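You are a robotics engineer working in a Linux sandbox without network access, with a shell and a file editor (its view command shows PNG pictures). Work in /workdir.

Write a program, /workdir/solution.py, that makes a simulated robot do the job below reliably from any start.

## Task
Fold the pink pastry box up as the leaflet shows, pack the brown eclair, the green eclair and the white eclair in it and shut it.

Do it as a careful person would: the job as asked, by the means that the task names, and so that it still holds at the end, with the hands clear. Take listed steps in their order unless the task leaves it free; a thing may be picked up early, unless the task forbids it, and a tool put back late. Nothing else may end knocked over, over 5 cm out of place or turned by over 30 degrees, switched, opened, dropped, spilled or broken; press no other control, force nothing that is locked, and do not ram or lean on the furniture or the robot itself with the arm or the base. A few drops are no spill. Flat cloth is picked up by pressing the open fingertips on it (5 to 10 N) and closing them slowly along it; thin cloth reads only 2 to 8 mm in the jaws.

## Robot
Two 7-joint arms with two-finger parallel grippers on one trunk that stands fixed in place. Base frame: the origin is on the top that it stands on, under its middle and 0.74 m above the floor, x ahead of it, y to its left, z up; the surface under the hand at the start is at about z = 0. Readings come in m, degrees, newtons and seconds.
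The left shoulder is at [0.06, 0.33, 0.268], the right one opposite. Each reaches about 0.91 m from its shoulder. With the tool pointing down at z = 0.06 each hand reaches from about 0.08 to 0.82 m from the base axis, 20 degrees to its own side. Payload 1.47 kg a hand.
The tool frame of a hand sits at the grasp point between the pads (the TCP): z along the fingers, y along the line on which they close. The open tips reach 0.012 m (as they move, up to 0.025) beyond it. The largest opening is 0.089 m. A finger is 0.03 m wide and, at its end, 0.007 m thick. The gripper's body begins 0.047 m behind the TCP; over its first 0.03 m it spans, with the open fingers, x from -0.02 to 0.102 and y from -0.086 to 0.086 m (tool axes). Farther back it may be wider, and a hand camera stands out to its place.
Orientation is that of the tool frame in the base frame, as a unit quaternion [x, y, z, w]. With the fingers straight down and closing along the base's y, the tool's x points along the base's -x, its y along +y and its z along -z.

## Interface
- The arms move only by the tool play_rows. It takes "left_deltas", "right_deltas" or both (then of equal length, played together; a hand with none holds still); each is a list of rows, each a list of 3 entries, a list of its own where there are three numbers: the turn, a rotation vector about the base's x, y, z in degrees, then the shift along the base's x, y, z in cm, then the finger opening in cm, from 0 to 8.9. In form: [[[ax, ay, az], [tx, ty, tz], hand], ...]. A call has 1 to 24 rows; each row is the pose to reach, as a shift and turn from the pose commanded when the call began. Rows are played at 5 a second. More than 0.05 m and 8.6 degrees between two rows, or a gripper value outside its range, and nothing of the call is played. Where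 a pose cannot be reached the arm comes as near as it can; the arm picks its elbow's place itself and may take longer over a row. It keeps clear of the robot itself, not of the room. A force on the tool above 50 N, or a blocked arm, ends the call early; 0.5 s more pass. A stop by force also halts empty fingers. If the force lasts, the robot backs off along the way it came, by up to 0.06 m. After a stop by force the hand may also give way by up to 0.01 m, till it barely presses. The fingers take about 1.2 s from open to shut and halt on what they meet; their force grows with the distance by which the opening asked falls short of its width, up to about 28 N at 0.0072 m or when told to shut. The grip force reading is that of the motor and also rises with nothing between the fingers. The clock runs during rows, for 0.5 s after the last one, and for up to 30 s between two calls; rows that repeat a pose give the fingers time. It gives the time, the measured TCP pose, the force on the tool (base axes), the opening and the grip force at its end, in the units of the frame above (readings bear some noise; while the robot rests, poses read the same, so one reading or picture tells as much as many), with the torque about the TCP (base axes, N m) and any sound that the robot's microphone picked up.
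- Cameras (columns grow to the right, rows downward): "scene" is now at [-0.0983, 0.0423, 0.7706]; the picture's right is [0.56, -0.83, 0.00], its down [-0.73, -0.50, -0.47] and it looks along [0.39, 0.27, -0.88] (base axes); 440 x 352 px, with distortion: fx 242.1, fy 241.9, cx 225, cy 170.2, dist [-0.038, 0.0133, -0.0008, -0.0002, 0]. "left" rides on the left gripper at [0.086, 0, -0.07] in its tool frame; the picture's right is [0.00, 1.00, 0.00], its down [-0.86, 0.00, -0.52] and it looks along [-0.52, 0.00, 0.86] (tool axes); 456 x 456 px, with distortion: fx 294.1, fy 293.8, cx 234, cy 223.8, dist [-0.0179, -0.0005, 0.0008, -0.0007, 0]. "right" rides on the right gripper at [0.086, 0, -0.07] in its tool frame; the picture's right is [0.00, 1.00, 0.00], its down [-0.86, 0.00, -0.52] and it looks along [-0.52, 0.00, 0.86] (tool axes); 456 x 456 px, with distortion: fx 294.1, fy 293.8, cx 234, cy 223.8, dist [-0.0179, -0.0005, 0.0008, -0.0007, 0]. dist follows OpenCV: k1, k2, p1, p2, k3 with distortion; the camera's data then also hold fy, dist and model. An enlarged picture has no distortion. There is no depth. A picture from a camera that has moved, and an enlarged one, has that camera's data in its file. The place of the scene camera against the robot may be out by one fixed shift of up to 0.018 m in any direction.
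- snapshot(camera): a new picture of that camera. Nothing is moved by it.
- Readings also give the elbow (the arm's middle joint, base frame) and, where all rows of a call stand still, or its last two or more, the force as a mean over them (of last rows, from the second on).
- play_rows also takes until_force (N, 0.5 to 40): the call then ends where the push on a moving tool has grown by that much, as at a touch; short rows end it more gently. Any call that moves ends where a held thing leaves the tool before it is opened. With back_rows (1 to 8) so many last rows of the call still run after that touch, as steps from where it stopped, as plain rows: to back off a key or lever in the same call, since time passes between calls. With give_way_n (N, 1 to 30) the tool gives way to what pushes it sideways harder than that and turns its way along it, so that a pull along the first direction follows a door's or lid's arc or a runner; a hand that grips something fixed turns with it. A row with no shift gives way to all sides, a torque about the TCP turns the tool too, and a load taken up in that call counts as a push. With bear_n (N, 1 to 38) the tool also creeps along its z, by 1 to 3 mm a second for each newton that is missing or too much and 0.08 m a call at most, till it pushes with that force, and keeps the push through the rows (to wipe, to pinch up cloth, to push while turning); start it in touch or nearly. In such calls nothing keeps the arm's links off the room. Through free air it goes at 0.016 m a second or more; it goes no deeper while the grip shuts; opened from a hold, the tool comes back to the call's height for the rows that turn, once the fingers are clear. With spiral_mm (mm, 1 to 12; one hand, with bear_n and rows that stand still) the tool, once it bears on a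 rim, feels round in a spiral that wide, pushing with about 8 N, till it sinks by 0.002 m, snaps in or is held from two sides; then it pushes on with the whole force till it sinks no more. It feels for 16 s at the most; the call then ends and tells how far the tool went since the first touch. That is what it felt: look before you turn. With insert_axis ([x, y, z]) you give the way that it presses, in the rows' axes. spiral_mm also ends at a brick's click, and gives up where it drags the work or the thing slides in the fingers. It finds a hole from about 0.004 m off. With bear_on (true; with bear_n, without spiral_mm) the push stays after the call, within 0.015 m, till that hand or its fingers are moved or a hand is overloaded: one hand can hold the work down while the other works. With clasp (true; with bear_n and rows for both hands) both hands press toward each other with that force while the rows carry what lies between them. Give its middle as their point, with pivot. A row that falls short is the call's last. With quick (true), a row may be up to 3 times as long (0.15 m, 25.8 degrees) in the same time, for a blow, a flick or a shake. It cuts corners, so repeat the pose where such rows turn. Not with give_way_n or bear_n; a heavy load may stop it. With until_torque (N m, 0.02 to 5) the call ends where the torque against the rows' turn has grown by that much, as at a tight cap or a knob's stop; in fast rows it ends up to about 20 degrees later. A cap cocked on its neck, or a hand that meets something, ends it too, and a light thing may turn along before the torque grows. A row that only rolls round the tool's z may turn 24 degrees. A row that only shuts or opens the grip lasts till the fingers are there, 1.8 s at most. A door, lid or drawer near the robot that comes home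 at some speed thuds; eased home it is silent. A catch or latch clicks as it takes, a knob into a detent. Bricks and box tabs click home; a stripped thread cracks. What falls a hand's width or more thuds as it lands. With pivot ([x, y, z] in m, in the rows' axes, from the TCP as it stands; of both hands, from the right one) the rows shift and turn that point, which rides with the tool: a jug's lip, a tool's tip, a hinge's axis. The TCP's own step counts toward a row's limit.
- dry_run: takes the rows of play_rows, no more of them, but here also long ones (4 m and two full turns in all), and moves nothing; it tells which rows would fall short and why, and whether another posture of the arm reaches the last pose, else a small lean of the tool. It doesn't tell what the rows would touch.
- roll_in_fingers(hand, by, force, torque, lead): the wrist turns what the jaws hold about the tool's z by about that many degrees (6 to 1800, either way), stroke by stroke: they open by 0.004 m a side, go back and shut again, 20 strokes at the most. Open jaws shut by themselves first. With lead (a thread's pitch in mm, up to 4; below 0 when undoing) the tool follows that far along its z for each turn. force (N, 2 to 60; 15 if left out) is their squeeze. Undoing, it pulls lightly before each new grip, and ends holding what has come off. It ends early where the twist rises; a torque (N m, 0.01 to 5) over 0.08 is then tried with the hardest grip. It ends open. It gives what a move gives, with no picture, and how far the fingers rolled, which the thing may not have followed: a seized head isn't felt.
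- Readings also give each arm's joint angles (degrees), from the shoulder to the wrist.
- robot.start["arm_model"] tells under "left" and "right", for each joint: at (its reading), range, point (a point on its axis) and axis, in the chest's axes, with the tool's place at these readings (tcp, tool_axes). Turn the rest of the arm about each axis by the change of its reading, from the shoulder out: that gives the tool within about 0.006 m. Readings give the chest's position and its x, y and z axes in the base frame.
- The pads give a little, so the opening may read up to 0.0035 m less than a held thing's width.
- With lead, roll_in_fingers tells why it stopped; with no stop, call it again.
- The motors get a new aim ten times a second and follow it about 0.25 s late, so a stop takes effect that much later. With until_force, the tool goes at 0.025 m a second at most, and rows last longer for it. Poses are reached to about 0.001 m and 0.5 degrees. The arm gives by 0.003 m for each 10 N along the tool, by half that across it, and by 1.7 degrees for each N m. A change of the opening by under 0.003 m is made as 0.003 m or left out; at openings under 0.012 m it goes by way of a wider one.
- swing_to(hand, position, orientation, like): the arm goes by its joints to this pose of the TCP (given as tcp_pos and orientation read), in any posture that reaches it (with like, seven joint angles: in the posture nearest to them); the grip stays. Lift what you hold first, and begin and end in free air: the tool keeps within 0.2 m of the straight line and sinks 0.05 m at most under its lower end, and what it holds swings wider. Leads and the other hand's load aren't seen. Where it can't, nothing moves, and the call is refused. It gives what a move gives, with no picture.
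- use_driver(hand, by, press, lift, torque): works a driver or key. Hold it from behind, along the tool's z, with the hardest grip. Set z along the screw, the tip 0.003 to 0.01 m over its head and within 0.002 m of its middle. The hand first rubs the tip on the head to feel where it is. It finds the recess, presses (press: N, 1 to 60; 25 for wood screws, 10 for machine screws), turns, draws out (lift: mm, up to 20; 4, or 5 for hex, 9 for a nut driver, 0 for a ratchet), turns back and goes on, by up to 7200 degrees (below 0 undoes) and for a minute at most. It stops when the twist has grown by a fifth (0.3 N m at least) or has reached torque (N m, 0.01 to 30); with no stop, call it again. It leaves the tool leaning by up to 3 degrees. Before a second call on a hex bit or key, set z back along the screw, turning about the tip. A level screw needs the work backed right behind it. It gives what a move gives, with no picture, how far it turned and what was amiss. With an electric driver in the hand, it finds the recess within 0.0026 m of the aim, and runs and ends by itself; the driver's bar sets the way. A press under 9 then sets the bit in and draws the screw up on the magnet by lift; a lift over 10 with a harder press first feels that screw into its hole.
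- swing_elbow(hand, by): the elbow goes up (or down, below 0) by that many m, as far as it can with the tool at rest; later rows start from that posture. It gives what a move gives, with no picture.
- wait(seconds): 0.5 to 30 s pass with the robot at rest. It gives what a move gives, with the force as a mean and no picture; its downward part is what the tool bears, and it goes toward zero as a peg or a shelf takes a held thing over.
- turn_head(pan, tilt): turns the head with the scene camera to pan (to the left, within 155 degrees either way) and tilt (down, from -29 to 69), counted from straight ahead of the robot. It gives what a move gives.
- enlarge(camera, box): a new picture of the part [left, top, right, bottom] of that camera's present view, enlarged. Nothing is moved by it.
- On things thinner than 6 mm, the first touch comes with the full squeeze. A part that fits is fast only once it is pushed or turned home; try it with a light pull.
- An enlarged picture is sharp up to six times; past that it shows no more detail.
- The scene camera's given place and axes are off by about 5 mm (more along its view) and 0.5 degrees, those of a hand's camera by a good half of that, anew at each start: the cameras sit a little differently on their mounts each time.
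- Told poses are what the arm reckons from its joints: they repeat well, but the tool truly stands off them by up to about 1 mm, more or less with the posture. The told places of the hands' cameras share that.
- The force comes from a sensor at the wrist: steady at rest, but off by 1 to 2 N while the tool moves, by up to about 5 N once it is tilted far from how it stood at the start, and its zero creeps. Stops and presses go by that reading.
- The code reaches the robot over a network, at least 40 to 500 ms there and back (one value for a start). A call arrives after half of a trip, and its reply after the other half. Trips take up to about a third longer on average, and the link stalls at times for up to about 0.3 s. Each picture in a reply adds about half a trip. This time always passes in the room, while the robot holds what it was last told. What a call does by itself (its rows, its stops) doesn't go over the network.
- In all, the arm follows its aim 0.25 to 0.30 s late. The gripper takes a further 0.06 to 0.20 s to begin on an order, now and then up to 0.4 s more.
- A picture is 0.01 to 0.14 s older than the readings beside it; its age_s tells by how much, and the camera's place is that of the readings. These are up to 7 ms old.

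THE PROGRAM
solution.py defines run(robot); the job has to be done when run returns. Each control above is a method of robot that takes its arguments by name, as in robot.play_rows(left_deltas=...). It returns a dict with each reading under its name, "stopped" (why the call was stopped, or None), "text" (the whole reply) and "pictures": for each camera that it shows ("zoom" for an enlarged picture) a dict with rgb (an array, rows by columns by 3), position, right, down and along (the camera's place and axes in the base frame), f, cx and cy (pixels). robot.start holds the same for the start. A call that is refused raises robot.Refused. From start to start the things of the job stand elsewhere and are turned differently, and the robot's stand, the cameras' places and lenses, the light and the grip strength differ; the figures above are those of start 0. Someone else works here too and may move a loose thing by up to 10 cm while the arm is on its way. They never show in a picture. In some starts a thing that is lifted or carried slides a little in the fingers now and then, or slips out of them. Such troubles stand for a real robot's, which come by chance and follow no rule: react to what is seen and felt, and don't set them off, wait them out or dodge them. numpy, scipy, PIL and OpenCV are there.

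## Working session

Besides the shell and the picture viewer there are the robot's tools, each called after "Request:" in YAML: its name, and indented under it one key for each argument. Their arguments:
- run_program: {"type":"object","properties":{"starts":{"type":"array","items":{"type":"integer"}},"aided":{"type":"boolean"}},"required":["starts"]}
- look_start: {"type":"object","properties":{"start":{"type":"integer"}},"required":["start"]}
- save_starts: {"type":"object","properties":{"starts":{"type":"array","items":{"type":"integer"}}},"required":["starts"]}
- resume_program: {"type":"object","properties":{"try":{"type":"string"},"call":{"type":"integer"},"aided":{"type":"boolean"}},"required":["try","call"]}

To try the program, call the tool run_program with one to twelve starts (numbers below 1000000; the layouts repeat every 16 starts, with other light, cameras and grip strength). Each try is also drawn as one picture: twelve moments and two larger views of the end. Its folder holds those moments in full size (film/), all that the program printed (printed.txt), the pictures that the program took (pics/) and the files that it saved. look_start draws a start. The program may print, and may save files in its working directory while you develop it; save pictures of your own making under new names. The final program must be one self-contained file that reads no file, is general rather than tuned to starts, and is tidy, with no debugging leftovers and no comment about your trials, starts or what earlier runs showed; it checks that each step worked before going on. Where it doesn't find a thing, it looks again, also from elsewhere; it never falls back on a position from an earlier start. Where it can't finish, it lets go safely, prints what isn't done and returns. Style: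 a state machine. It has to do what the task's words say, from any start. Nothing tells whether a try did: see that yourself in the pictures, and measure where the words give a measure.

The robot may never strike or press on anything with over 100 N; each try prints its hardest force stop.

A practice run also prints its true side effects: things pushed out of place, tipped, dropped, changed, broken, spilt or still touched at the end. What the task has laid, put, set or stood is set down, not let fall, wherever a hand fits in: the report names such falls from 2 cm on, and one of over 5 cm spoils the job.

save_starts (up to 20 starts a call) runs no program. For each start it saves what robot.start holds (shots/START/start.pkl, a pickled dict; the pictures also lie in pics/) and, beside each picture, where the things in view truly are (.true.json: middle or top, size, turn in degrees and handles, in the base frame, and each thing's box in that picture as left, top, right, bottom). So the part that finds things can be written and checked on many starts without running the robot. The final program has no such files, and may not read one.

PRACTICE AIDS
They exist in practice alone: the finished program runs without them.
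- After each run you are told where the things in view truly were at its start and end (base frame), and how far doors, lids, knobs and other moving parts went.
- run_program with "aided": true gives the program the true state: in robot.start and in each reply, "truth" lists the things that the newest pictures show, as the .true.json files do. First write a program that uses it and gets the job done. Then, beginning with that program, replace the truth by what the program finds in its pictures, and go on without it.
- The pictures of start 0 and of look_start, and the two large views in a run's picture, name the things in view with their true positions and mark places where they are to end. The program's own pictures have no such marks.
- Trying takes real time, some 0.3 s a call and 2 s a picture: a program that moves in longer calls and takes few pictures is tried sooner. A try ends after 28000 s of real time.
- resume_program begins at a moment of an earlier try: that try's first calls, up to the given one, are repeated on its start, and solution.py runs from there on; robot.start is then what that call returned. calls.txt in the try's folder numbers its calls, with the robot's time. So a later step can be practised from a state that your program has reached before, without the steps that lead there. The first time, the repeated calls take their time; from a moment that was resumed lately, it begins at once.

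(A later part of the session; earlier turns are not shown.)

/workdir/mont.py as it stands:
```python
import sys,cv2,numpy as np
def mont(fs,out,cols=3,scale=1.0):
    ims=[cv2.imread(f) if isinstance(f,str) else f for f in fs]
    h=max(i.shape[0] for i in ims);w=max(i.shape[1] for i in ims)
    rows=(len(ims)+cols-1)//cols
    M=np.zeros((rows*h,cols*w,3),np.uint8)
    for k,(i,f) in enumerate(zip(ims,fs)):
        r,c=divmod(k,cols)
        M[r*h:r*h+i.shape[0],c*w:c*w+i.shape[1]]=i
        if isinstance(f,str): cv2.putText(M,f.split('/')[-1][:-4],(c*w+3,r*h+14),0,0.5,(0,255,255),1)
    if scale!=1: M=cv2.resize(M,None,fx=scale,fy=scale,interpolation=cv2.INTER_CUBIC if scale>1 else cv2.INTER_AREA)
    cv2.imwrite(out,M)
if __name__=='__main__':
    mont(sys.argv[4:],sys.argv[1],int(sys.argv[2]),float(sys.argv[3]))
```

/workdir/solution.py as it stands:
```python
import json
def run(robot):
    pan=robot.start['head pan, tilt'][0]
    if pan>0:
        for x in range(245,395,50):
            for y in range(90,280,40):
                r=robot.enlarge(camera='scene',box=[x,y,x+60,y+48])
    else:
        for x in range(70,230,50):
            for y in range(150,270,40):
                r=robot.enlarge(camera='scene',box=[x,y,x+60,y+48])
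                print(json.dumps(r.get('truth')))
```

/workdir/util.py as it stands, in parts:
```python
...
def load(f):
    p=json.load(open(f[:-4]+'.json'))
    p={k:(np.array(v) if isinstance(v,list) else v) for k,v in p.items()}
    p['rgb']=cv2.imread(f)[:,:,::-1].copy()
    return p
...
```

View /workdir/view/all.png

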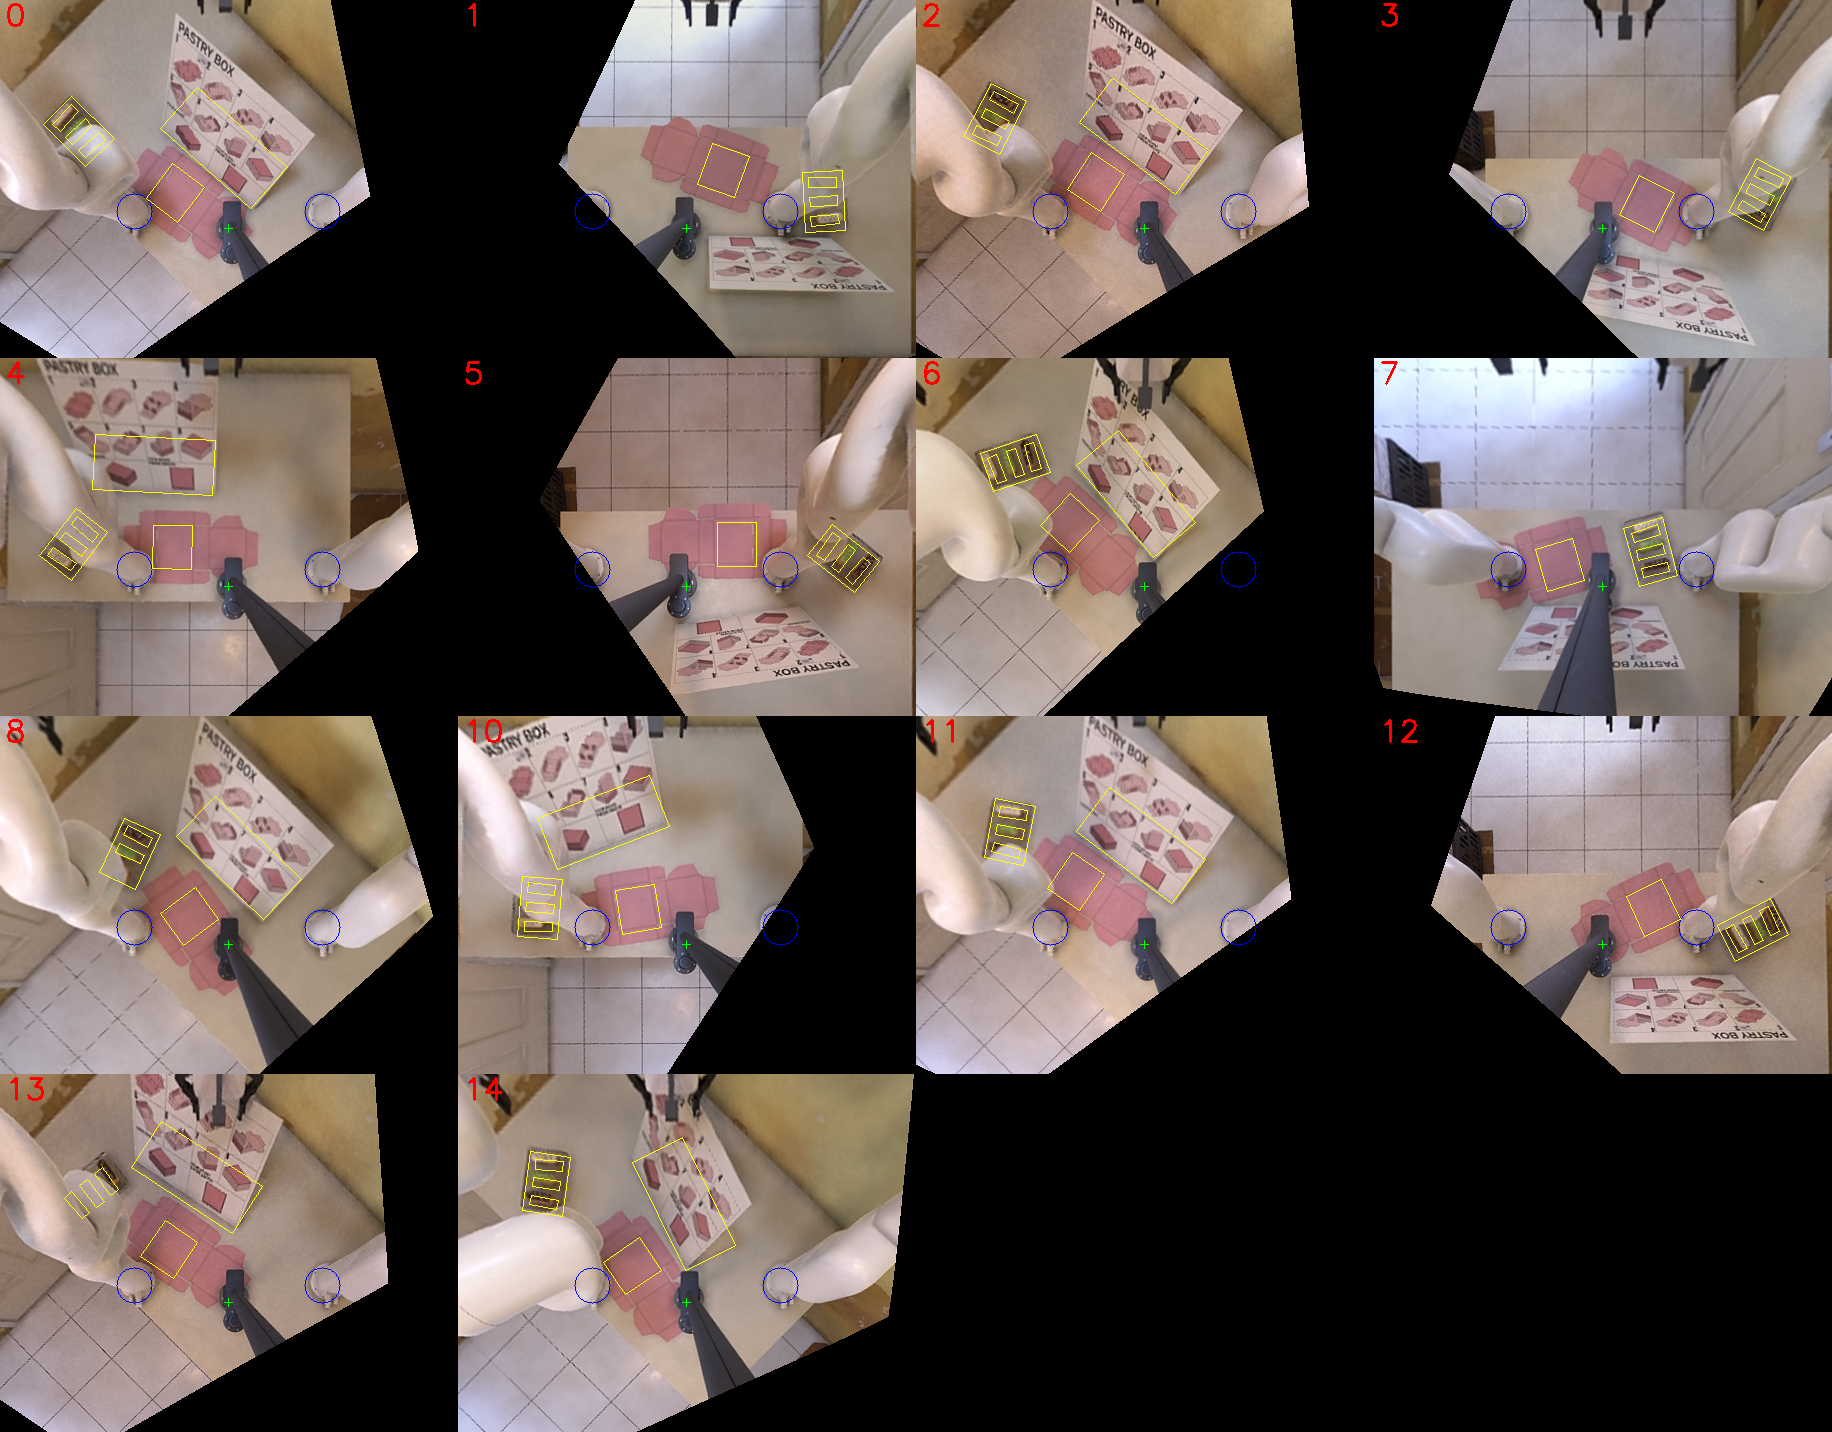

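Request:
save_starts:
  starts: [16,17,25,31,41,47,23,1000]

```text
shots/16: start.pkl, pics/000_scene.true.json, pics/000_right.true.json, pics/000_left.true.json
shots/17: start.pkl, pics/000_scene.true.json, pics/000_right.true.json, pics/000_left.true.json
shots/25: start.pkl, pics/000_scene.true.json, pics/000_right.true.json, pics/000_left.true.json
shots/31: start.pkl, pics/000_scene.true.json, pics/000_right.true.json, pics/000_left.true.json
shots/41: start.pkl, pics/000_scene.true.json, pics/000_right.true.json, pics/000_left.true.json
shots/47: start.pkl, pics/000_scene.true.json, pics/000_right.true.json, pics/000_left.true.json
shots/23: start.pkl, pics/000_scene.true.json, pics/000_right.true.json, pics/000_left.true.json
shots/1000: start.pkl, pics/000_scene.true.json, pics/000_right.true.json, pics/000_left.true.json
```

```bash
cd /workdir; cat > lay.py <<'E'
import json,glob,os,sys,pickle
def things(s):
    seen={}
    for f in glob.glob(f'shots/{s}/pics/*.true.json'):
        for t in json.load(open(f))['things']:
            t.pop('box',None)
            seen[json.dumps(t)]=t
    return list(seen.values())
if __name__=='__main__':
  for s in sorted(map(int,os.listdir('shots')),key=lambda s:(s%16,s)):
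    d=pickle.load(open(f'shots/{s}/start.pkl','rb'))
    print(s%16,s,*[(t['name'][-4:],t['centre'][:2],t['yaw']) for t in sorted(things(s),key=lambda t:t['name'],reverse=True) if t['name'] in ('pink pastry box','leaflet','eclair tray')],[t['size'] for t in things(s) if t['name']=='pink pastry box'])
E
python3 lay.py | grep -E '^(0|1|7|8|9|15) '
```

```text
0 0 (' box', [0.124, 0.187], 143.0) ('flet', [0.281, 0.016], -132.0) ('tray', [0.34, 0.524], 45.0) [[0.153, 0.138, 0.003]]
0 16 (' box', [0.124, 0.187], 143.0) ('flet', [0.281, 0.016], -132.0) [[0.153, 0.138, 0.003]]
1 1 (' box', [0.204, -0.129], -20.0) ('tray', [0.095, -0.48], -177.0) [[0.153, 0.138, 0.003]]
1 17 (' box', [0.204, -0.129], -20.0) ('tray', [0.095, -0.48], -177.0) [[0.153, 0.138, 0.003]]
7 7 (' box', [0.076, 0.149], 16.0) ('tray', [0.121, -0.168], 15.0) [[0.153, 0.138, 0.003]]
7 23 (' box', [0.076, 0.149], 16.0) ('tray', [0.121, -0.168], 15.0) [[0.153, 0.138, 0.003]]
8 8 (' box', [0.098, 0.137], 126.0) ('flet', [0.303, -0.037], -134.0) ('tray', [0.318, 0.345], 155.0) [[0.153, 0.138, 0.003]]
8 1000 (' box', [0.098, 0.137], 126.0) ('flet', [0.303, -0.037], -134.0) ('tray', [0.318, 0.345], 155.0) [[0.153, 0.138, 0.003]]
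9 25 (' box', [0.151, 0.184], 157.0) ('flet', [0.364, 0.029], -129.0) [[0.153, 0.138, 0.003]]
9 41 (' box', [0.151, 0.184], 157.0) ('flet', [0.364, 0.029], -129.0) ('tray', [0.308, 0.428], -3.0) [[0.153, 0.138, 0.003]]
15 31 (' box', [0.169, 0.172], 121.0) ('flet', [0.35, 0.003], -133.0) ('tray', [0.375, 0.363], -47.0) [[0.153, 0.138, 0.003]]
15 47 (' box', [0.169, 0.172], 121.0) ('flet', [0.35, 0.003], -133.0) ('tray', [0.375, 0.363], -47.0) [[0.153, 0.138, 0.003]]
```

```bash
cd /workdir; mkdir -p dev; cat > dev/base0.py <<'E'
import json, numpy as np
from scipy.spatial.transform import Rotation as Rot
LOG=open('log.txt','w')
def log(*a):
    print(*a,file=LOG); LOG.flush()
np.set_printoptions(precision=4,suppress=True,linewidth=200)
def unit(v):
    v=np.asarray(v,float); return v/np.linalg.norm(v)
def frame(z,x):
    z=unit(z); x=np.asarray(x,float); x=unit(x-z*(x@z)); return np.column_stack([x,np.cross(z,x),z])
def rot(axis,deg): return Rot.from_rotvec(unit(axis)*np.radians(deg)).as_matrix()
class Rig:
    def __init__(s,robot):
        s.robot=robot; s.r=robot.start; s.cmd={}; s.gap={}
        for h in('left','right'):
            s.sync(h); s.gap[h]=min(.089,max(0,s.r[h+'_finger_gap']))
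            if s.gap[h]<.002: s.gap[h]=0
    def pose(s,h): return np.array(s.r[h+'_tcp_pos']),Rot.from_quat(s.r[h+'_orientation']).as_matrix()
    def sync(s,h): s.cmd[h]=s.pose(h)
    def force(s,h): return np.array(s.r[h+'_force'])
    def rows(s,h,path):
        p0,R0=s.cmd[h]
        return [[np.degrees(Rot.from_matrix(R@R0.T).as_rotvec()).tolist(),((p-p0)*100).tolist(),float(g*100)] for p,R,g in path]
    def line(s,h,p=None,R=None,g=None,step=.04,astep=8,n=1,start=None):
        p0,R0=start or s.cmd[h]
        p=p0 if p is None else np.asarray(p,float); R=R0 if R is None else R; g=s.gap[h] if g is None else g
        rv=Rot.from_matrix(R@R0.T).as_rotvec()
        n=int(max(n,np.ceil(np.linalg.norm(p-p0)/step),np.ceil(np.degrees(np.linalg.norm(rv))/astep)))
        return [(p0+(p-p0)*k/n,Rot.from_rotvec(rv*k/n).as_matrix()@R0,g) for k in range(1,n+1)]
    def play(s,paths,**kw):
        n=max(len(p) for p in paths.values())
        paths={h:p+[p[-1]]*(n-len(p)) for h,p in paths.items()}
        for i in range(0,n,24):
            s.r=s.robot.play_rows(**{h+'_deltas':s.rows(h,p[i:i+24]) for h,p in paths.items()},**kw)
            for h,p in paths.items():
                e=p[i:i+24][-1]; s.gap[h]=e[2]
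                if s.r['stopped'] or kw.get('bear_n'): s.sync(h)
                else: s.cmd[h]=e[:2]
            if s.r['stopped']:
                log('STOP',s.r['stopped']); return False
        return True
    def move(s,h,p=None,R=None,g=None,step=.04,astep=8,n=1,**kw):
        return s.play({h:s.line(h,p,R,g,step,astep,n)},**kw)
    def swing(s,h,p,R,like=None):
        kw={} if like is None else {'like':list(map(float,like))}
        s.r=s.robot.swing_to(hand=h,position=list(map(float,p)),orientation=Rot.from_matrix(R).as_quat().tolist(),**kw)
        s.sync(h)
    def state(s,h,tag=''):
        p,R=s.pose(h)
        log(tag,h,'t',s.r['time_s'],'p',p,'err',(p-s.cmd[h][0])*1e3,'aerr',np.degrees(Rot.from_matrix(R@s.cmd[h][1].T).as_rotvec()).round(2),'F',s.force(h),'gap',s.r[h+'_finger_gap'],'q',s.r[h+'_joint angles'])
E
cat > dev/e1.py <<'E'
def run(robot):
    g=Rig(robot)
    g.move('left',[.40,.12,.25],frame([0,0,-1],[0,1,0]))
    log(g.r['text']); log(list(g.r.keys()),list(g.r['pictures']))
    g.state('left')
    g.swing('right',[.40,-.2,.25],frame([0,1,-.3],[0,0,1]))
    log(g.r['text']);g.state('right')
    g.move('right',[.40,-.1,.25],frame([0,.857,.516],[0,0,1]))
    log(g.r['text']);g.state('right')
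    robot.snapshot(camera='right')
    g.move('left',None,frame([0,0,-1],[-1,0,0]))
    robot.snapshot(camera='right')
    g.move('left',None,frame([0,0,-1],[0,1,0]),g=0)
    g.state('left')
    robot.snapshot(camera='right')
    r=robot.dry_run(left_deltas=g.rows('left',g.line('left',[.40,-.1,.25],n=24)))
    log(r)
    r=robot.dry_run(left_deltas=g.rows('left',g.line('left',[.0,.0,.05],n=24)))
    log(r)
E
cat dev/base0.py dev/e1.py > solution.py
```

```text
(no output)
```

Request:
run_program:
  starts: [5]
  aided: true

```text
start 5: the program ran to its end; ended at 18 s after 10 calls; force stops 0; side effects: none; picture: runs/005_start5/film.png
truly, at the start (base frame, m): pink pastry box middle [0.147, -0.176, 0.002], turned 0.0 degrees; eclair middle [0.056, -0.6, 0.017], turned 48.0 degrees; pink pastry box inside top [0.147, -0.174, 0.003], turned 0.0 degrees; eclair middle [0.098, -0.549, 0.017], turned 51.0 degrees; eclair middle [0.139, -0.498, 0.017], turned 54.0 degrees; eclair tray middle [0.098, -0.549, 0.005], turned 51.0 degrees; pink pastry box right back ear middle [0.248, -0.081, 0.002], turned to 0.0 degrees (shut 90.0, open 0.0); pink pastry box right lid wing middle [0.237, 0.012, 0.002], turned to 0.0 degrees (shut 90.0, open 0.0); pink pastry box right side middle [0.249, -0.175, 0.002], turned to -0.0 degrees (shut 90.0, open 0.0)
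truly, at the end (base frame, m): pink pastry box middle [0.147, -0.176, 0.002], turned 0.0 degrees; pink pastry box inside top [0.147, -0.174, 0.003], turned 0.0 degrees; pink pastry box right back ear middle [0.248, -0.081, 0.002], turned to 0.0 degrees (shut 90.0, open 0.0); pink pastry box right side middle [0.249, -0.175, 0.002], turned to -0.0 degrees (shut 90.0, open 0.0); pink pastry box right lid wing middle [0.237, 0.012, 0.002], turned to 0.0 degrees (shut 90.0, open 0.0); pink pastry box right front ear middle [0.25, -0.27, 0.002], turned to -0.0 degrees (shut 90.0, open 0.0); pink pastry box back wall middle [0.146, -0.081, 0.002], turned to -0.0 degrees (shut 90.0, open 0.0); pink pastry box lid flap middle [0.145, 0.093, 0.002], turned to 0.0 degrees (shut 90.0, open 0.0); pink pastry box lid middle [0.146, 0.009, 0.002], turned to -0.0 degrees (shut 90.0, open 0.0); pink pastry box front wall middle [0.148, -0.27, 0.002], turned to -0.0 degrees (shut 90.0, open 0.0); pink pastry box wall top middle [0.148, -0.299, 0.002], turned to -0.0 degrees (shut 90.0, open 0.0); pink pastry box inner wall middle [0.148, -0.328, 0.002], turned to 0.0 degrees (shut 90.0, open 0.0); pink pastry box left back ear middle [0.044, -0.082, 0.002], turned to 0.0 degrees (shut 90.0, open 0.0); pink pastry box left lid wing middle [0.055, 0.011, 0.002], turned to 0.0 degrees (shut 90.0, open 0.0); pink pastry box left side middle [0.045, -0.176, 0.002], turned to -0.0 degrees (shut 90.0, open 0.0)
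truly, parts that move: pink pastry box right back ear turns from 90 (shut) to 0 (open) degrees: 0 at the start, 0 to 0 on the way, 0 at the end; pink pastry box right lid wing turns from 90 (shut) to 0 (open) degrees: 0 at the start, 0 to 0 on the way, 0 at the end; pink pastry box right side turns from 90 (shut) to 0 (open) degrees: -0 at the start, -0 to -0 on the way, -0 at the end; pink pastry box lid flap turns from 90 (shut) to 0 (open) degrees: 0 at the start, 0 to 0 on the way, 0 at the end; pink pastry box lid turns from 90 (shut) to 0 (open) degrees: -0 at the start, -0 to -0 on the way, -0 at the end; pink pastry box back wall turns from 90 (shut) to 0 (open) degrees: -0 at the start, -0 to -0 on the way, -0 at the end; pink pastry box left lid wing turns from 90 (shut) to 0 (open) degrees: 0 at the start, 0 to 0 on the way, 0 at the end; pink pastry box right front ear turns from 90 (shut) to 0 (open) degrees: -0 at the start, -0 to -0 on the way, -0 at the end
```

```bash
cd /workdir; d=$(ls -d runs/* | tail -1); ls $d $d/pics; cat $d/log.txt
```

```text
runs/005_start5:
calls.txt
film
film.png
log.txt
pics
printed.txt
solution.py

runs/005_start5/pics:
000_left.json
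000_left.png
000_right.json
000_right.png
000_scene.json
000_scene.png
005_right.json
005_right.png
007_right.json
007_right.png
010_right.json
010_right.png
time_s: 4.7
left_tcp_pos: [0.4003, 0.1201, 0.2499]
left_orientation: [0.706, 0.708, -0.003, 0.0]
left_force: [-0.3, 0.0, -0.1]
left_wrist_torque: [0.01, -0.05, 0.0]
left_finger_gap: 0.0888
left_finger_force: 0.0
left_joint angles: [-19.4, 108.6, 141.9, 118.8, -81.9, 143.6, -175.4]
left_elbow: [0.3452, 0.3959, 0.214]
right_tcp_pos: [0.0688, -0.7306, 0.3105]
right_orientation: [0.001, 1.0, 0.0, 0.0]
right_force: [0.0, 0.0, 0.0]
right_wrist_torque: [0.0, 0.0, 0.0]
right_finger_gap: 0.0888
right_finger_force: 0.1
right_joint angles: [-88.4, -15.3, -0.3, 119.2, 0.0, 76.1, 91.4]
right_elbow: [0.0589, -0.3041, 0.5648]
left joints allow a turn about the tool's z of: [0.0, -360.0]
chest position: [0.0, 0.0001, 0.268]
chest axes: [[1.0, 0.0, 0.0], [0.0, 1.0, 0.0], [0.0, 0.0, 1.0]]
head pan, tilt: [-55.7, 64.5]
['stopped', 'text', 'time_s', 'left_tcp_pos', 'left_orientation', 'left_force', 'left_wrist_torque', 'left_finger_gap', 'left_finger_force', 'left_joint angles', 'left_elbow', 'right_tcp_pos', 'right_orientation', 'right_force', 'right_wrist_torque', 'right_finger_gap', 'right_finger_force', 'right_joint angles', 'right_elbow', "left joints allow a turn about the tool's z of", 'chest position', 'chest axes', 'head pan, tilt', 'truth', 'pictures'] []
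 left t 4.7 p [0.4003 0.1201 0.2499] err [ 0.3  0.1 -0.1] aerr [-0.24  0.24  0.16] F [-0.3  0.  -0.1] gap 0.0888 q [-19.4, 108.6, 141.9, 118.8, -81.9, 143.6, -175.4]
time_s: 9.2
left_tcp_pos: [0.4002, 0.1203, 0.2499]
left_orientation: [0.706, 0.708, -0.001, -0.001]
left_force: [-0.2, -0.1, -0.1]
left_wrist_torque: [0.01, -0.03, 0.0]
left_finger_gap: 0.0888
left_finger_force: 0.2
left_joint angles: [-19.3, 108.4, 141.7, 118.8, -81.8, 143.7, -175.2]
left_elbow: [0.345, 0.3961, 0.2152]
right_tcp_pos: [0.4002, -0.1999, 0.2501]
right_orientation: [0.567, 0.567, 0.423, -0.422]
right_force: [-0.4, -0.5, -0.1]
right_wrist_torque: [0.03, -0.03, -0.07]
right_finger_gap: 0.0888
right_finger_force: 0.0
right_joint angles: [69.6, -62.2, -78.6, 150.3, 17.5, 48.6, -100.3]
right_elbow: [0.02, -0.5859, 0.414]
chest position: [0.0, 0.0001, 0.268]
chest axes: [[1.0, 0.0001, 0.0], [-0.0001, 1.0, 0.0], [0.0, 0.0, 1.0]]
head pan, tilt: [-55.7, 64.5]
 right t 9.2 p [ 0.4002 -0.1999  0.2501] err [0. 0. 0.] aerr [0. 0. 0.] F [-0.4 -0.5 -0.1] gap 0.0888 q [69.6, -62.2, -78.6, 150.3, 17.5, 48.6, -100.3]
time_s: 11.0
left_tcp_pos: [0.4001, 0.1202, 0.2499]
left_orientation: [0.706, 0.708, -0.001, -0.001]
left_force: [-0.2, 0.0, 0.0]
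left_wrist_torque: [0.0, -0.03, 0.0]
left_finger_gap: 0.0888
left_finger_force: 0.1
left_joint angles: [-19.4, 108.4, 141.7, 118.8, -81.9, 143.6, -175.3]
left_elbow: [0.345, 0.3961, 0.2152]
right_tcp_pos: [0.4, -0.0999, 0.2502]
right_orientation: [0.347, 0.348, 0.617, -0.615]
right_force: [-0.4, -0.3, -0.3]
right_wrist_torque: [0.0, 0.02, -0.06]
right_finger_gap: 0.0888
right_finger_force: 0.0
right_joint angles: [92.8, -102.5, -108.2, 148.1, 30.0, 39.6, -134.1]
right_elbow: [0.1241, -0.6099, 0.1889]
right joints allow a turn about the tool's z of: [340.0, -60.0]
chest position: [0.0, 0.0001, 0.268]
chest axes: [[1.0, 0.0, 0.0], [0.0, 1.0, 0.0], [0.0, 0.0, 1.0]]
head pan, tilt: [-55.7, 64.5]
 right t 11.0 p [ 0.4    -0.0999  0.2502] err [0.  0.1 0.2] aerr [ 0.09 -0.15 -0.1 ] F [-0.4 -0.3 -0.3] gap 0.0888 q [92.8, -102.5, -108.2, 148.1, 30.0, 39.6, -134.1]
 left t 17.3 p [0.4002 0.12   0.25  ] err [0.2 0.  0. ] aerr [-0.08 -0.08  0.16] F [ 0.   0.2 -0.3] gap 0.0 q [-19.2, 108.7, 142.0, 119.0, -82.1, 143.8, -175.3]
{'stopped': None, 'text': 'left hand would fall short: row 23, 24 (row 23: joint 7 at its end (1 is at the shoulder); short by 0.005 m and 0.0 degrees; another posture of the arm reaches the last pose)', 'left hand would fall short': 'row 23, 24 (row 23: joint 7 at its end (1 is at the shoulder); short by 0.005 m and 0.0 degrees; another posture of the arm reaches the last pose)', 'truth': [{'name': 'pink pastry box', 'centre': [0.147, -0.176, 0.002], 'size': [0.153, 0.138, 0.003], 'yaw': 0.0, 'tilt': 0, 'foot_top_z': [0.0, 0.003]}, {'name': 'eclair', 'centre': [0.056, -0.6, 0.017], 'size': [0.034, 0.096, 0.026], 'yaw': 48.0, 'tilt': 0, 'foot_top_z': [0.004, 0.03]}, {'name': 'pink pastry box inside', 'top': [0.147, -0.174, 0.003], 'size': [0.126, 0.101], 'yaw':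 0.0}, {'name': 'eclair', 'centre': [0.098, -0.549, 0.017], 'size': [0.034, 0.096, 0.026], 'yaw': 51.0, 'tilt': 0, 'foot_top_z': [0.004, 0.03]}, {'name': 'pink pastry box right back ear', 'centre': [0.248, -0.081, 0.002], 'handles': [[0.244, -0.059, 0.002]], 'moves': 'turns', 'axis': [1.0, 0.01, 0.0], 'pivot': [0.249, -0.109, 0.002], 'now': 0.0, 'shut_open': [90.0, 0.0]}, {'name': 'pink pastry box right side', 'centre': [0.249, -0.175, 0.002], 'moves': 'turns', 'axis': [0.01, -1.0, 0.0], 'pivot': [0.224, -0.175, 0.002], 'now': -0.0, 'shut_open': [90.0, 0.0]}, {'name': 'pink pastry box right lid wing', 'centre': [0.237, 0.012, 0.002], 'handles': [[0.253, 0.025, 0.002]], 'moves': 'turns', 'axis': [0.01, -1.0, 0.0], 'pivot': [0.218, 0.009, 0.002], 'now': 0.0, 'shut_open': [90.0, 0.0]}, {'name': 'pink pastry box right front ear', 'centre': [0.25, -0.27, 0.002], 'handles': [[0.246, -0.293, 0.002]], 'moves': 'turns', 'axis': [-1.0, -0.01, 0.0], 'pivot': [0.25, -0.241, 0.002], 'now': -0.0, 'shut_open': [90.0, 0.0]}, {'name': 'pink pastry box back wall', 'centre': [0.146, -0.081, 0.002], 'moves': 'turns', 'axis': [1.0, 0.01, 0.0], 'pivot': [0.147, -0.107, 0.002], 'now': -0.0, 'shut_open': [90.0, 0.0]}, {'name': 'pink pastry box lid flap', 'centre': [0.145, 0.093, 0.002], 'handles': [[0.145, 0.107, 0.002]], 'moves': 'turns', 'axis': [1.0, 0.01, 0.0], 'pivot': [0.145, 0.072, 0.002], 'now': 0.0, 'shut_open': [90.0, 0.0]}, {'name': 'pink pastry box lid', 'centre': [0.146, 0.009, 0.002], 'moves': 'turns', 'axis': [1.0, 0.01, 0.0], 'pivot': [0.146, -0.056, 0.002], 'now': -0.0, 'shut_open': [90.0, 0.0]}, {'name': 'pink pastry box front wall', 'centre': [0.148, -0.27, 0.002], 'moves': 'turns', 'axis': [-1.0, -0.01, 0.0], 'pivot': [0.148, -0.245, 0.002], 'now': -0.0, 'shut_open': [90.0,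 0.0]}, {'name': 'pink pastry box wall top', 'centre': [0.148, -0.299, 0.002], 'moves': 'turns', 'axis': [-1.0, -0.01, 0.0], 'pivot': [0.148, -0.296, 0.002], 'now': -0.0, 'shut_open': [90.0, 0.0]}, {'name': 'pink pastry box inner wall', 'centre': [0.148, -0.328, 0.002], 'handles': [[0.148, -0.345, 0.002]], 'moves': 'turns', 'axis': [-1.0, -0.01, 0.0], 'pivot': [0.148, -0.303, 0.002], 'now': 0.0, 'shut_open': [90.0, 0.0]}, {'name': 'pink pastry box left back ear', 'centre': [0.044, -0.082, 0.002], 'handles': [[0.054, -0.06, 0.002]], 'moves': 'turns', 'axis': [1.0, 0.01, 0.0], 'pivot': [0.044, -0.111, 0.002], 'now': 0.0, 'shut_open': [90.0, 0.0]}, {'name': 'pink pastry box left lid wing', 'centre': [0.055, 0.011, 0.002], 'handles': [[0.039, 0.023, 0.002]], 'moves': 'turns', 'axis': [-0.01, 1.0, 0.0], 'pivot': [0.074, 0.008, 0.002], 'now': 0.0, 'shut_open': [90.0, 0.0]}], 'pictures': {}}
{'stopped': None, 'text': "left hand would fall short: row 21, 22, 23, 24 (row 21: the arm would meet the robot's body; short by 0.013 m and 0.0 degrees; no clear posture reaches the last pose from here)", 'left hand would fall short': "row 21, 22, 23, 24 (row 21: the arm would meet the robot's body; short by 0.013 m and 0.0 degrees; no clear posture reaches the last pose from here)", 'truth': [{'name': 'pink pastry box', 'centre': [0.147, -0.176, 0.002], 'size': [0.153, 0.138, 0.003], 'yaw': 0.0, 'tilt': 0, 'foot_top_z': [0.0, 0.003]}, {'name': 'eclair', 'centre': [0.056, -0.6, 0.017], 'size': [0.034, 0.096, 0.026], 'yaw': 48.0, 'tilt': 0, 'foot_top_z': [0.004, 0.03]}, {'name': 'pink pastry box inside', 'top': [0.147, -0.174, 0.003], 'size': [0.126, 0.101], 'yaw': 0.0}, {'name': 'eclair', 'centre': [0.098, -0.549, 0.017], 'size': [0.034, 0.096, 0.026], 'yaw': 51.0, 'tilt': 0, 'foot_top_z':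 [0.004, 0.03]}, {'name': 'pink pastry box right back ear', 'centre': [0.248, -0.081, 0.002], 'handles': [[0.244, -0.059, 0.002]], 'moves': 'turns', 'axis': [1.0, 0.01, 0.0], 'pivot': [0.249, -0.109, 0.002], 'now': 0.0, 'shut_open': [90.0, 0.0]}, {'name': 'pink pastry box right side', 'centre': [0.249, -0.175, 0.002], 'moves': 'turns', 'axis': [0.01, -1.0, 0.0], 'pivot': [0.224, -0.175, 0.002], 'now': -0.0, 'shut_open': [90.0, 0.0]}, {'name': 'pink pastry box right lid wing', 'centre': [0.237, 0.012, 0.002], 'handles': [[0.253, 0.025, 0.002]], 'moves': 'turns', 'axis': [0.01, -1.0, 0.0], 'pivot': [0.218, 0.009, 0.002], 'now': 0.0, 'shut_open': [90.0, 0.0]}, {'name': 'pink pastry box right front ear', 'centre': [0.25, -0.27, 0.002], 'handles': [[0.246, -0.293, 0.002]], 'moves': 'turns', 'axis': [-1.0, -0.01, 0.0], 'pivot': [0.25, -0.241, 0.002], 'now': -0.0, 'shut_open': [90.0, 0.0]}, {'name': 'pink pastry box back wall', 'centre': [0.146, -0.081, 0.002], 'moves': 'turns', 'axis': [1.0, 0.01, 0.0], 'pivot': [0.147, -0.107, 0.002], 'now': -0.0, 'shut_open': [90.0, 0.0]}, {'name': 'pink pastry box lid flap', 'centre': [0.145, 0.093, 0.002], 'handles': [[0.145, 0.107, 0.002]], 'moves': 'turns', 'axis': [1.0, 0.01, 0.0], 'pivot': [0.145, 0.072, 0.002], 'now': 0.0, 'shut_open': [90.0, 0.0]}, {'name': 'pink pastry box lid', 'centre': [0.146, 0.009, 0.002], 'moves': 'turns', 'axis': [1.0, 0.01, 0.0], 'pivot': [0.146, -0.056, 0.002], 'now': -0.0, 'shut_open': [90.0, 0.0]}, {'name': 'pink pastry box front wall', 'centre': [0.148, -0.27, 0.002], 'moves': 'turns', 'axis': [-1.0, -0.01, 0.0], 'pivot': [0.148, -0.245, 0.002], 'now': -0.0, 'shut_open': [90.0, 0.0]}, {'name': 'pink pastry box wall top', 'centre': [0.148, -0.299, 0.002], 'moves': 'turns', 'axis': [-1.0, -0.01, 0.0], 'pivot':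 [0.148, -0.296, 0.002], 'now': -0.0, 'shut_open': [90.0, 0.0]}, {'name': 'pink pastry box inner wall', 'centre': [0.148, -0.328, 0.002], 'handles': [[0.148, -0.345, 0.002]], 'moves': 'turns', 'axis': [-1.0, -0.01, 0.0], 'pivot': [0.148, -0.303, 0.002], 'now': 0.0, 'shut_open': [90.0, 0.0]}, {'name': 'pink pastry box left back ear', 'centre': [0.044, -0.082, 0.002], 'handles': [[0.054, -0.06, 0.002]], 'moves': 'turns', 'axis': [1.0, 0.01, 0.0], 'pivot': [0.044, -0.111, 0.002], 'now': 0.0, 'shut_open': [90.0, 0.0]}, {'name': 'pink pastry box left lid wing', 'centre': [0.055, 0.011, 0.002], 'handles': [[0.039, 0.023, 0.002]], 'moves': 'turns', 'axis': [-0.01, 1.0, 0.0], 'pivot': [0.074, 0.008, 0.002], 'now': 0.0, 'shut_open': [90.0, 0.0]}], 'pictures': {}}
```

```bash
cd /workdir; d=$(ls -d runs/* | tail -1); python3 mont.py view/m.png 3 1.2 $d/pics/005_right.png $d/pics/007_right.png $d/pics/010_right.png
```

```text
(no output)
```

View /workdir/view/m.png

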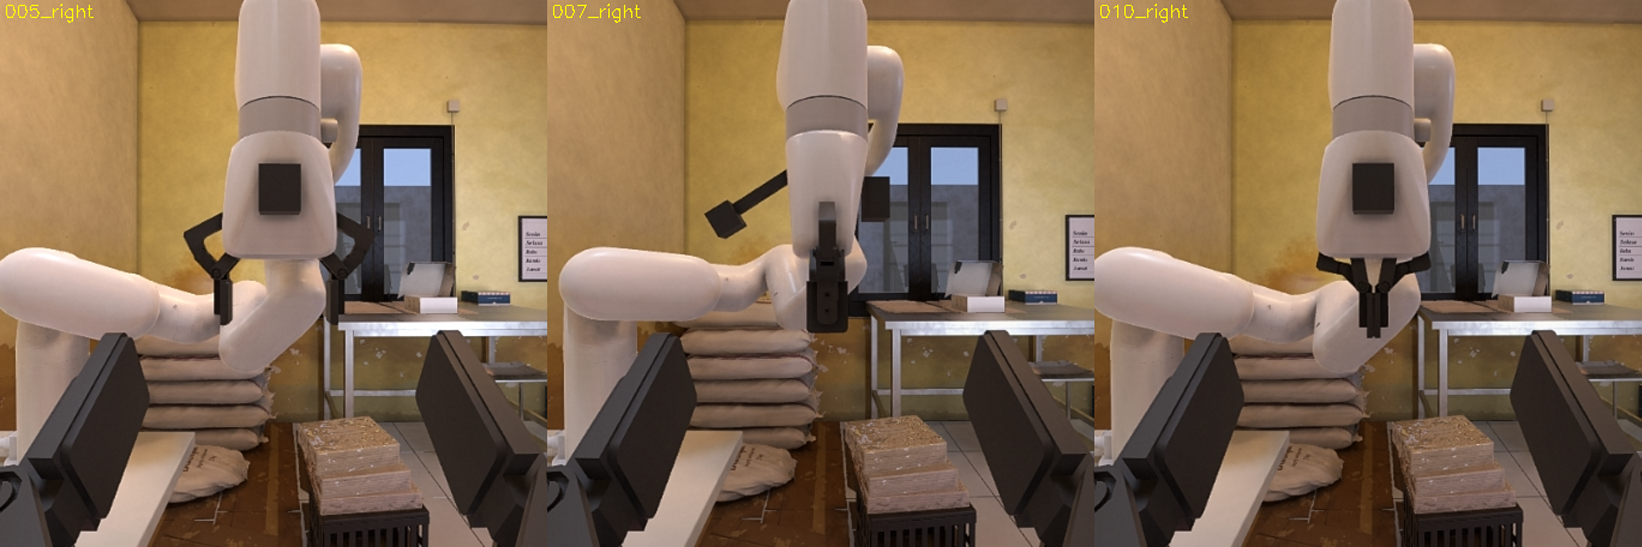

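```bash
cd /workdir; cat > dev/kin0.py <<'E'
def rodr(a,t):
    K=np.array([[0,-a[2],a[1]],[a[2],0,-a[0]],[-a[1],a[0],0]])
    return np.eye(3)+np.sin(t)*K+(1-np.cos(t))*K@K
class Arm:
    def __init__(s,m,chest):
        s.at=np.array(m['at']); s.lim=np.array(m['range']); s.pt=np.array(m['point'])+chest
        s.ax=np.array([unit(a) for a in m['axis']]); s.tcp=np.array(m['tcp'])+chest
        s.R=Rot.from_matrix(np.array(m['tool_axes']).T).as_matrix()
    def fk(s,q):
        R=np.eye(3);t=np.zeros(3);P=[];A=[]
        for i in range(7):
            P.append(R@s.pt[i]+t);A.append(R@s.ax[i])
            Q=rodr(s.ax[i],np.radians(q[i]-s.at[i])); t=t+R@(s.pt[i]-Q@s.pt[i]); R=R@Q
        return R@s.tcp+t,R@s.R,np.array(P),np.array(A)
E
cat dev/base0.py dev/kin0.py > /tmp/t.py; cat >> /tmp/t.py <<'E'
import pickle
for st in(0,1):
  d=pickle.load(open(f'/workdir/shots/{st}/start.pkl','rb'))
  for h in('left','right'):
    a=Arm(d['arm_model'][h],np.array(d['chest position']))
    p,R,P,A=a.fk(np.zeros(7)); print(h,p,R.round(3).tolist()); print(np.hstack([P,A]))
E
cd /tmp; python3 t.py
```

```text
left [-0.041   0.3301  1.1501] [[-1.0, 0.0, -0.0], [-0.0, -1.0, 0.0], [-0.0, 0.0, 1.0]]
[[ 0.06    0.33    0.2678  0.      0.     -1.    ]
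 [ 0.06    0.33    0.2678 -0.      1.      0.    ]
 [ 0.06    0.33    0.5609  0.0001 -0.     -1.    ]
 [ 0.1125  0.33    0.5609  0.      1.     -0.    ]
 [ 0.035   0.33    0.9034  0.0001 -0.     -1.    ]
 [ 0.035   0.33    0.9034  0.0001  1.     -0.0001]
 [-0.041   0.33    1.0003  0.     -0.0001 -1.    ]]
right [-0.041  -0.3301  1.1503] [[-1.0, 0.0, 0.0], [-0.0, -1.0, -0.0], [0.0, -0.0, 1.0]]
[[ 0.06   -0.33    0.2678  0.      0.      1.    ]
 [ 0.06   -0.33    0.2678 -0.0001  1.      0.    ]
 [ 0.06   -0.33    0.5608  0.     -0.      1.    ]
 [ 0.1125 -0.33    0.5608 -0.0002  1.      0.    ]
 [ 0.0349 -0.33    0.9034  0.0001 -0.0001  1.    ]
 [ 0.0349 -0.33    0.9034 -0.0002  1.      0.    ]
 [-0.041  -0.33    1.0005  0.     -0.0001  1.    ]]
left [-0.0411  0.33    1.1501] [[-1.0, 0.0, 0.0], [-0.0, -1.0, -0.0], [0.0, -0.0, 1.0]]
[[ 0.0598  0.3301  0.2677  0.      0.     -1.    ]
 [ 0.0598  0.3301  0.2677  0.      1.      0.    ]
 [ 0.0598  0.3301  0.5608 -0.0001  0.     -1.    ]
 [ 0.1123  0.3301  0.5608 -0.      1.      0.    ]
 [ 0.0349  0.33    0.9033 -0.      0.0001 -1.    ]
 [ 0.0349  0.33    0.9033 -0.0001  1.      0.0001]
 [-0.0411  0.33    1.0003 -0.0001  0.0002 -1.    ]]
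right [-0.0412 -0.3299  1.1501] [[-1.0, 0.0, 0.0], [-0.0, -1.0, -0.0], [0.0, -0.0, 1.0]]
[[ 0.0598 -0.3299  0.2677  0.      0.      1.    ]
 [ 0.0598 -0.3299  0.2677  0.      1.      0.    ]
 [ 0.0598 -0.3299  0.5607 -0.     -0.      1.    ]
 [ 0.1123 -0.3299  0.5607  0.      1.     -0.    ]
 [ 0.0348 -0.3299  0.9032 -0.      0.      1.    ]
 [ 0.0348 -0.3299  0.9032  0.      1.      0.    ]
 [-0.0412 -0.3299  1.0003  0.0001 -0.      1.    ]]
```

```bash
cd /workdir; cat > dev/kin0.py <<'E'
def Rz(t):
    t=np.asarray(t,float);c,s,o=np.cos(t),np.sin(t),np.zeros_like(t)
    return np.stack([c,-s,o,s,c,o,o,o,o+1],-1).reshape(t.shape+(3,3))
def Ry(t):
    t=np.asarray(t,float);c,s,o=np.cos(t),np.sin(t),np.zeros_like(t)
    return np.stack([c,o,s,o,o+1,o,-s,o,c],-1).reshape(t.shape+(3,3))
SH={'left':np.array([.06,.33,.268]),'right':np.array([.06,-.33,.268])}
SG={'left':np.array([-1,1,-1,1,-1,1,-1.]),'right':np.ones(7)}
UA=np.array([.0525,0,.293]);FA=np.array([-.0775,0,.3425]);HA=np.array([-.076,0,.2468])
LIM=np.array([[-175,175],[-116,118],[-175,175],[-3,181],[-175,175],[-95,178],[-175,175.]])
def T(M): return np.swapaxes(M,-1,-2)
def mv(M,v): return (M@np.asarray(v)[...,None])[...,0]
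def fk(h,q):
    t=np.radians(q)*SG[h]
    R3=Rz(t[...,0])@Ry(t[...,1])@Rz(t[...,2]);R4=R3@Ry(t[...,3]);R6=R4@Rz(t[...,4])@Ry(t[...,5])
    E=SH[h]+R3@UA;W=E+R4@FA
    return W+R6@HA,R6@Rz(t[...,6]+np.pi),E,W
def ik(h,p,R):
    t7=np.radians(np.arange(-174,175,2.))
    R6=R@Rz(-t7-np.pi);D=p-R6@HA-SH[h];la,lb=np.linalg.norm(UA),np.linalg.norm(FA)
    out=[]
    with np.errstate(invalid='ignore'):
        t4=np.arccos(((D**2).sum(1)-la*la-lb*lb)/(2*la*lb))+np.arctan2(UA[0],UA[2])-np.arctan2(FA[0],FA[2])
        u=Ry(-t4)@UA+FA;v=mv(T(R6),D);a=np.arcsin(-v[:,1]/u[:,0])
        for t5 in(a,np.pi-a):
            t6=np.arctan2(u[:,0]*np.cos(t5),u[:,2])-np.arctan2(v[:,0],v[:,2])
            R3=R6@Ry(-t6)@Rz(-t5)@Ry(-t4)
            for s in(1,-1):
                out.append(np.stack([np.arctan2(s*R3[:,1,2],s*R3[:,0,2]),s*np.arccos(R3[:,2,2]),np.arctan2(s*R3[:,2,1],-s*R3[:,2,0]),t4,t5,t6,t7],1))
        q=(np.degrees(np.vstack(out))*SG[h]+178)%360-178
        return q[((q>LIM[:,0])&(q<LIM[:,1])).all(1)]
def posture(h,p,R):
    q=ik(h,np.asarray(p),R)
    m=np.minimum(q-LIM[:,0],LIM[:,1]-q)
    sc=fk(h,q)[2][:,2]-0.0001*(np.clip(45-m,0,None)**2).sum(1)
    return q[sc.argmax()]
def tipz(g): return -0.0299+np.sqrt(.055**2-(g/2-.009)**2)
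def truth(g,cam='scene',tag='',box=None):
    r=g.robot.snapshot(camera=cam) if box is None else g.robot.enlarge(camera=cam,box=box)
    out={}
    for t in r['truth']:
        n=t['name']
        if n=='pink pastry box': out['box']=(t['centre'],t['yaw'],t['tilt'])
        elif n.startswith('pink') and 'now' in t: out[''.join(w[0] for w in n.split()[3:])]=t['now']
    log(tag,out); return out
def zoom_at(g,cam,P,half=40,tag=''):
    p=g.robot.start['pictures'][cam] if cam=='scene' else None
    if cam=='scene':
        p=g.scene if hasattr(g,'scene') else p
        d=np.asarray(P)-p['position'];z=d@p['along'];u=p['cx']+p['f']*(d@p['right'])/z;v=p['cy']+p['f']*(d@p['down'])/z;W,H=440,352
    else:
        t,R=g.pose(cam);d=R.T@(np.asarray(P)-t)-[.086,0,-.07];z=d@[-.516,0,.857];u=234+294*d[1]/z;v=224+294*(d@[-.857,0,-.516])/z;W,H=456,456
    u=np.clip(u,half,W-half);v=np.clip(v,half,H-half)
    return truth(g,cam,tag,[int(u-half),int(v-half),int(u+half),int(v+half)])
E
cat > dev/e2.py <<'E'
def run(robot):
    g=Rig(robot)
    R=frame([0,0,-1],[0,1,0]);p=[.40,.06,.25]
    g.swing('left',p,R,posture('left',p,R));g.state('left')
    g.swing('right',[.40,-.2,.25],frame([0,1,-.3],[0,0,1]))
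    g.move('right',[.40,-.03,.19],frame([0,.857,.516],[0,0,1]))
    g.move('left',g=0)
    zoom_at(g,'right',[.4,.06,.25],40);zoom_at(g,'right',[.4,.06,.29],120)
    g.move('left',g=0.03)
    zoom_at(g,'right',[.4,.06,.25],40)
    g.move('left',None,frame([0,0,-1],[1,0,0]),g=0)
    zoom_at(g,'right',[.4,.06,.25],40);zoom_at(g,'right',[.4,.06,.31],160)
    g.move('right',[.4,-.3,.25])
    P=np.array([.27,.2,0])
    for axis,angs in(('x',[0,5,15,30,45]),('y',[-5,-15,-30,-45])):
      for a in angs:
        R=frame([0,0,-1],[1,0,0])@rot(np.eye(3)['xyz'.index(axis)],a)
        tip=R@[0,0,tipz(0)]
        p=P+[0,0,.03]-tip
        if a==0:
            g.swing('left',p+[0,0,.1],R,posture('left',p,R))
        g.move('left',p,R)
        g.move('left',p-[0,0,.015])
        g.move('left',p-[0,0,.035],step=.001,until_force=2)
        g.r=robot.wait(seconds=.5)
        q,Q=g.pose('left')
        log(axis,a,'tipz mm',(q+Q@[0,0,tipz(0)])[2]*1e3,g.force('left'),g.r['left_joint angles'])
        g.move('left',p,R)
E
cat > mk.sh <<'E'
#!/bin/bash
cd /workdir; cat dev/base0.py dev/kin0.py dev/$1.py > solution.py; python3 -m py_compile solution.py
E
cat > last.sh <<'E'
#!/bin/bash
cd /workdir; d=$(ls -d runs/* | tail -1); echo $d; cut -c1-${1:-300} $d/log.txt
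E
chmod +x *.sh; ./mk.sh e2
```

```text
(no output)
```

Request:
run_program:
  starts: [1]
  aided: true

```text
start 1: the program ran to its end; ended at 101 s after 58 calls; force stops 0; side effects: none; picture: runs/006_start1/film.png
truly, at the start (base frame, m): pink pastry box middle [0.204, -0.129, 0.002], turned -20.0 degrees; eclair middle [0.161, -0.476, 0.017], turned -180.0 degrees; pink pastry box inside top [0.205, -0.128, 0.003], turned -20.0 degrees; eclair middle [0.095, -0.48, 0.017], turned -177.0 degrees; eclair middle [0.029, -0.484, 0.017], turned -174.0 degrees; pink pastry box right back ear middle [0.332, -0.075, 0.002], turned to 0.0 degrees (shut 90.0, open 0.0); pink pastry box right lid wing middle [0.354, 0.016, 0.002], turned to 0.0 degrees (shut 90.0, open 0.0); pink pastry box right side middle [0.301, -0.164, 0.002], turned to -0.0 degrees (shut 90.0, open 0.0); pink pastry box lid middle [0.267, 0.044, 0.002], turned to 0.0 degrees (shut 90.0, open 0.0); pink pastry box back wall middle [0.236, -0.04, 0.002], turned to -0.0 degrees (shut 90.0, open 0.0); pink pastry box lid flap middle [0.296, 0.124, 0.002], turned to 0.0 degrees (shut 90.0, open 0.0); pink pastry box right front ear middle [0.268, -0.253, 0.002], turned to -0.0 degrees (shut 90.0, open 0.0); eclair tray middle [0.095, -0.48, 0.005], turned -177.0 degrees; pink pastry box left lid wing middle [0.182, 0.078, 0.002], turned to 0.0 degrees (shut 90.0, open 0.0); pink pastry box front wall middle [0.172, -0.219, 0.002], turned to -0.0 degrees (shut 90.0, open 0.0); pink pastry box left back ear middle [0.14, -0.006, 0.002], turned to 0.0 degrees (shut 90.0, open 0.0)
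truly, at the end (base frame, m): pink pastry box middle [0.204, -0.129, 0.002], turned -20.0 degrees; pink pastry box inside top [0.205, -0.128, 0.003], turned -20.0 degrees; pink pastry box lid flap middle [0.296, 0.124, 0.002], turned to 0.0 degrees (shut 90.0, open 0.0); pink pastry box lid middle [0.267, 0.044, 0.002], turned to 0.0 degrees (shut 90.0, open 0.0); pink pastry box left lid wing middle [0.182, 0.078, 0.002], turned to 0.0 degrees (shut 90.0, open 0.0); pink pastry box right lid wing middle [0.354, 0.016, 0.002], turned to 0.0 degrees (shut 90.0, open 0.0); pink pastry box back wall middle [0.236, -0.04, 0.002], turned to -0.0 degrees (shut 90.0, open 0.0); pink pastry box left back ear middle [0.14, -0.006, 0.002], turned to 0.0 degrees (shut 90.0, open 0.0); pink pastry box right back ear middle [0.332, -0.075, 0.002], turned to 0.0 degrees (shut 90.0, open 0.0); pink pastry box right front ear middle [0.268, -0.253, 0.002], turned to -0.0 degrees (shut 90.0, open 0.0); pink pastry box right side middle [0.301, -0.164, 0.002], turned to -0.0 degrees (shut 90.0, open 0.0); pink pastry box left side middle [0.108, -0.095, 0.002], turned to -0.0 degrees (shut 90.0, open 0.0); pink pastry box front wall middle [0.172, -0.219, 0.002], turned to -0.0 degrees (shut 90.0, open 0.0); pink pastry box wall top middle [0.163, -0.246, 0.002], turned to -0.0 degrees (shut 90.0, open 0.0); pink pastry box inner wall middle [0.153, -0.273, 0.002], turned to 0.0 degrees (shut 90.0, open 0.0); pink pastry box left front ear middle [0.076, -0.184, 0.002], turned to -0.0 degrees (shut 90.0, open 0.0)
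truly, parts that move: pink pastry box right back ear turns from 90 (shut) to 0 (open) degrees: 0 at the start, 0 to 0 on the way, 0 at the end; pink pastry box right lid wing turns from 90 (shut) to 0 (open) degrees: 0 at the start, 0 to 0 on the way, 0 at the end; pink pastry box right side turns from 90 (shut) to 0 (open) degrees: -0 at the start, -0 to -0 on the way, -0 at the end; pink pastry box lid turns from 90 (shut) to 0 (open) degrees: 0 at the start, 0 to 0 on the way, 0 at the end; pink pastry box back wall turns from 90 (shut) to 0 (open) degrees: -0 at the start, -0 to -0 on the way, -0 at the end; pink pastry box lid flap turns from 90 (shut) to 0 (open) degrees: 0 at the start, 0 to 0 on the way, 0 at the end; pink pastry box right front ear turns from 90 (shut) to 0 (open) degrees: -0 at the start, -0 to -0 on the way, -0 at the end; pink pastry box left lid wing turns from 90 (shut) to 0 (open) degrees: 0 at the start, 0 to 0 on the way, 0 at the end
```

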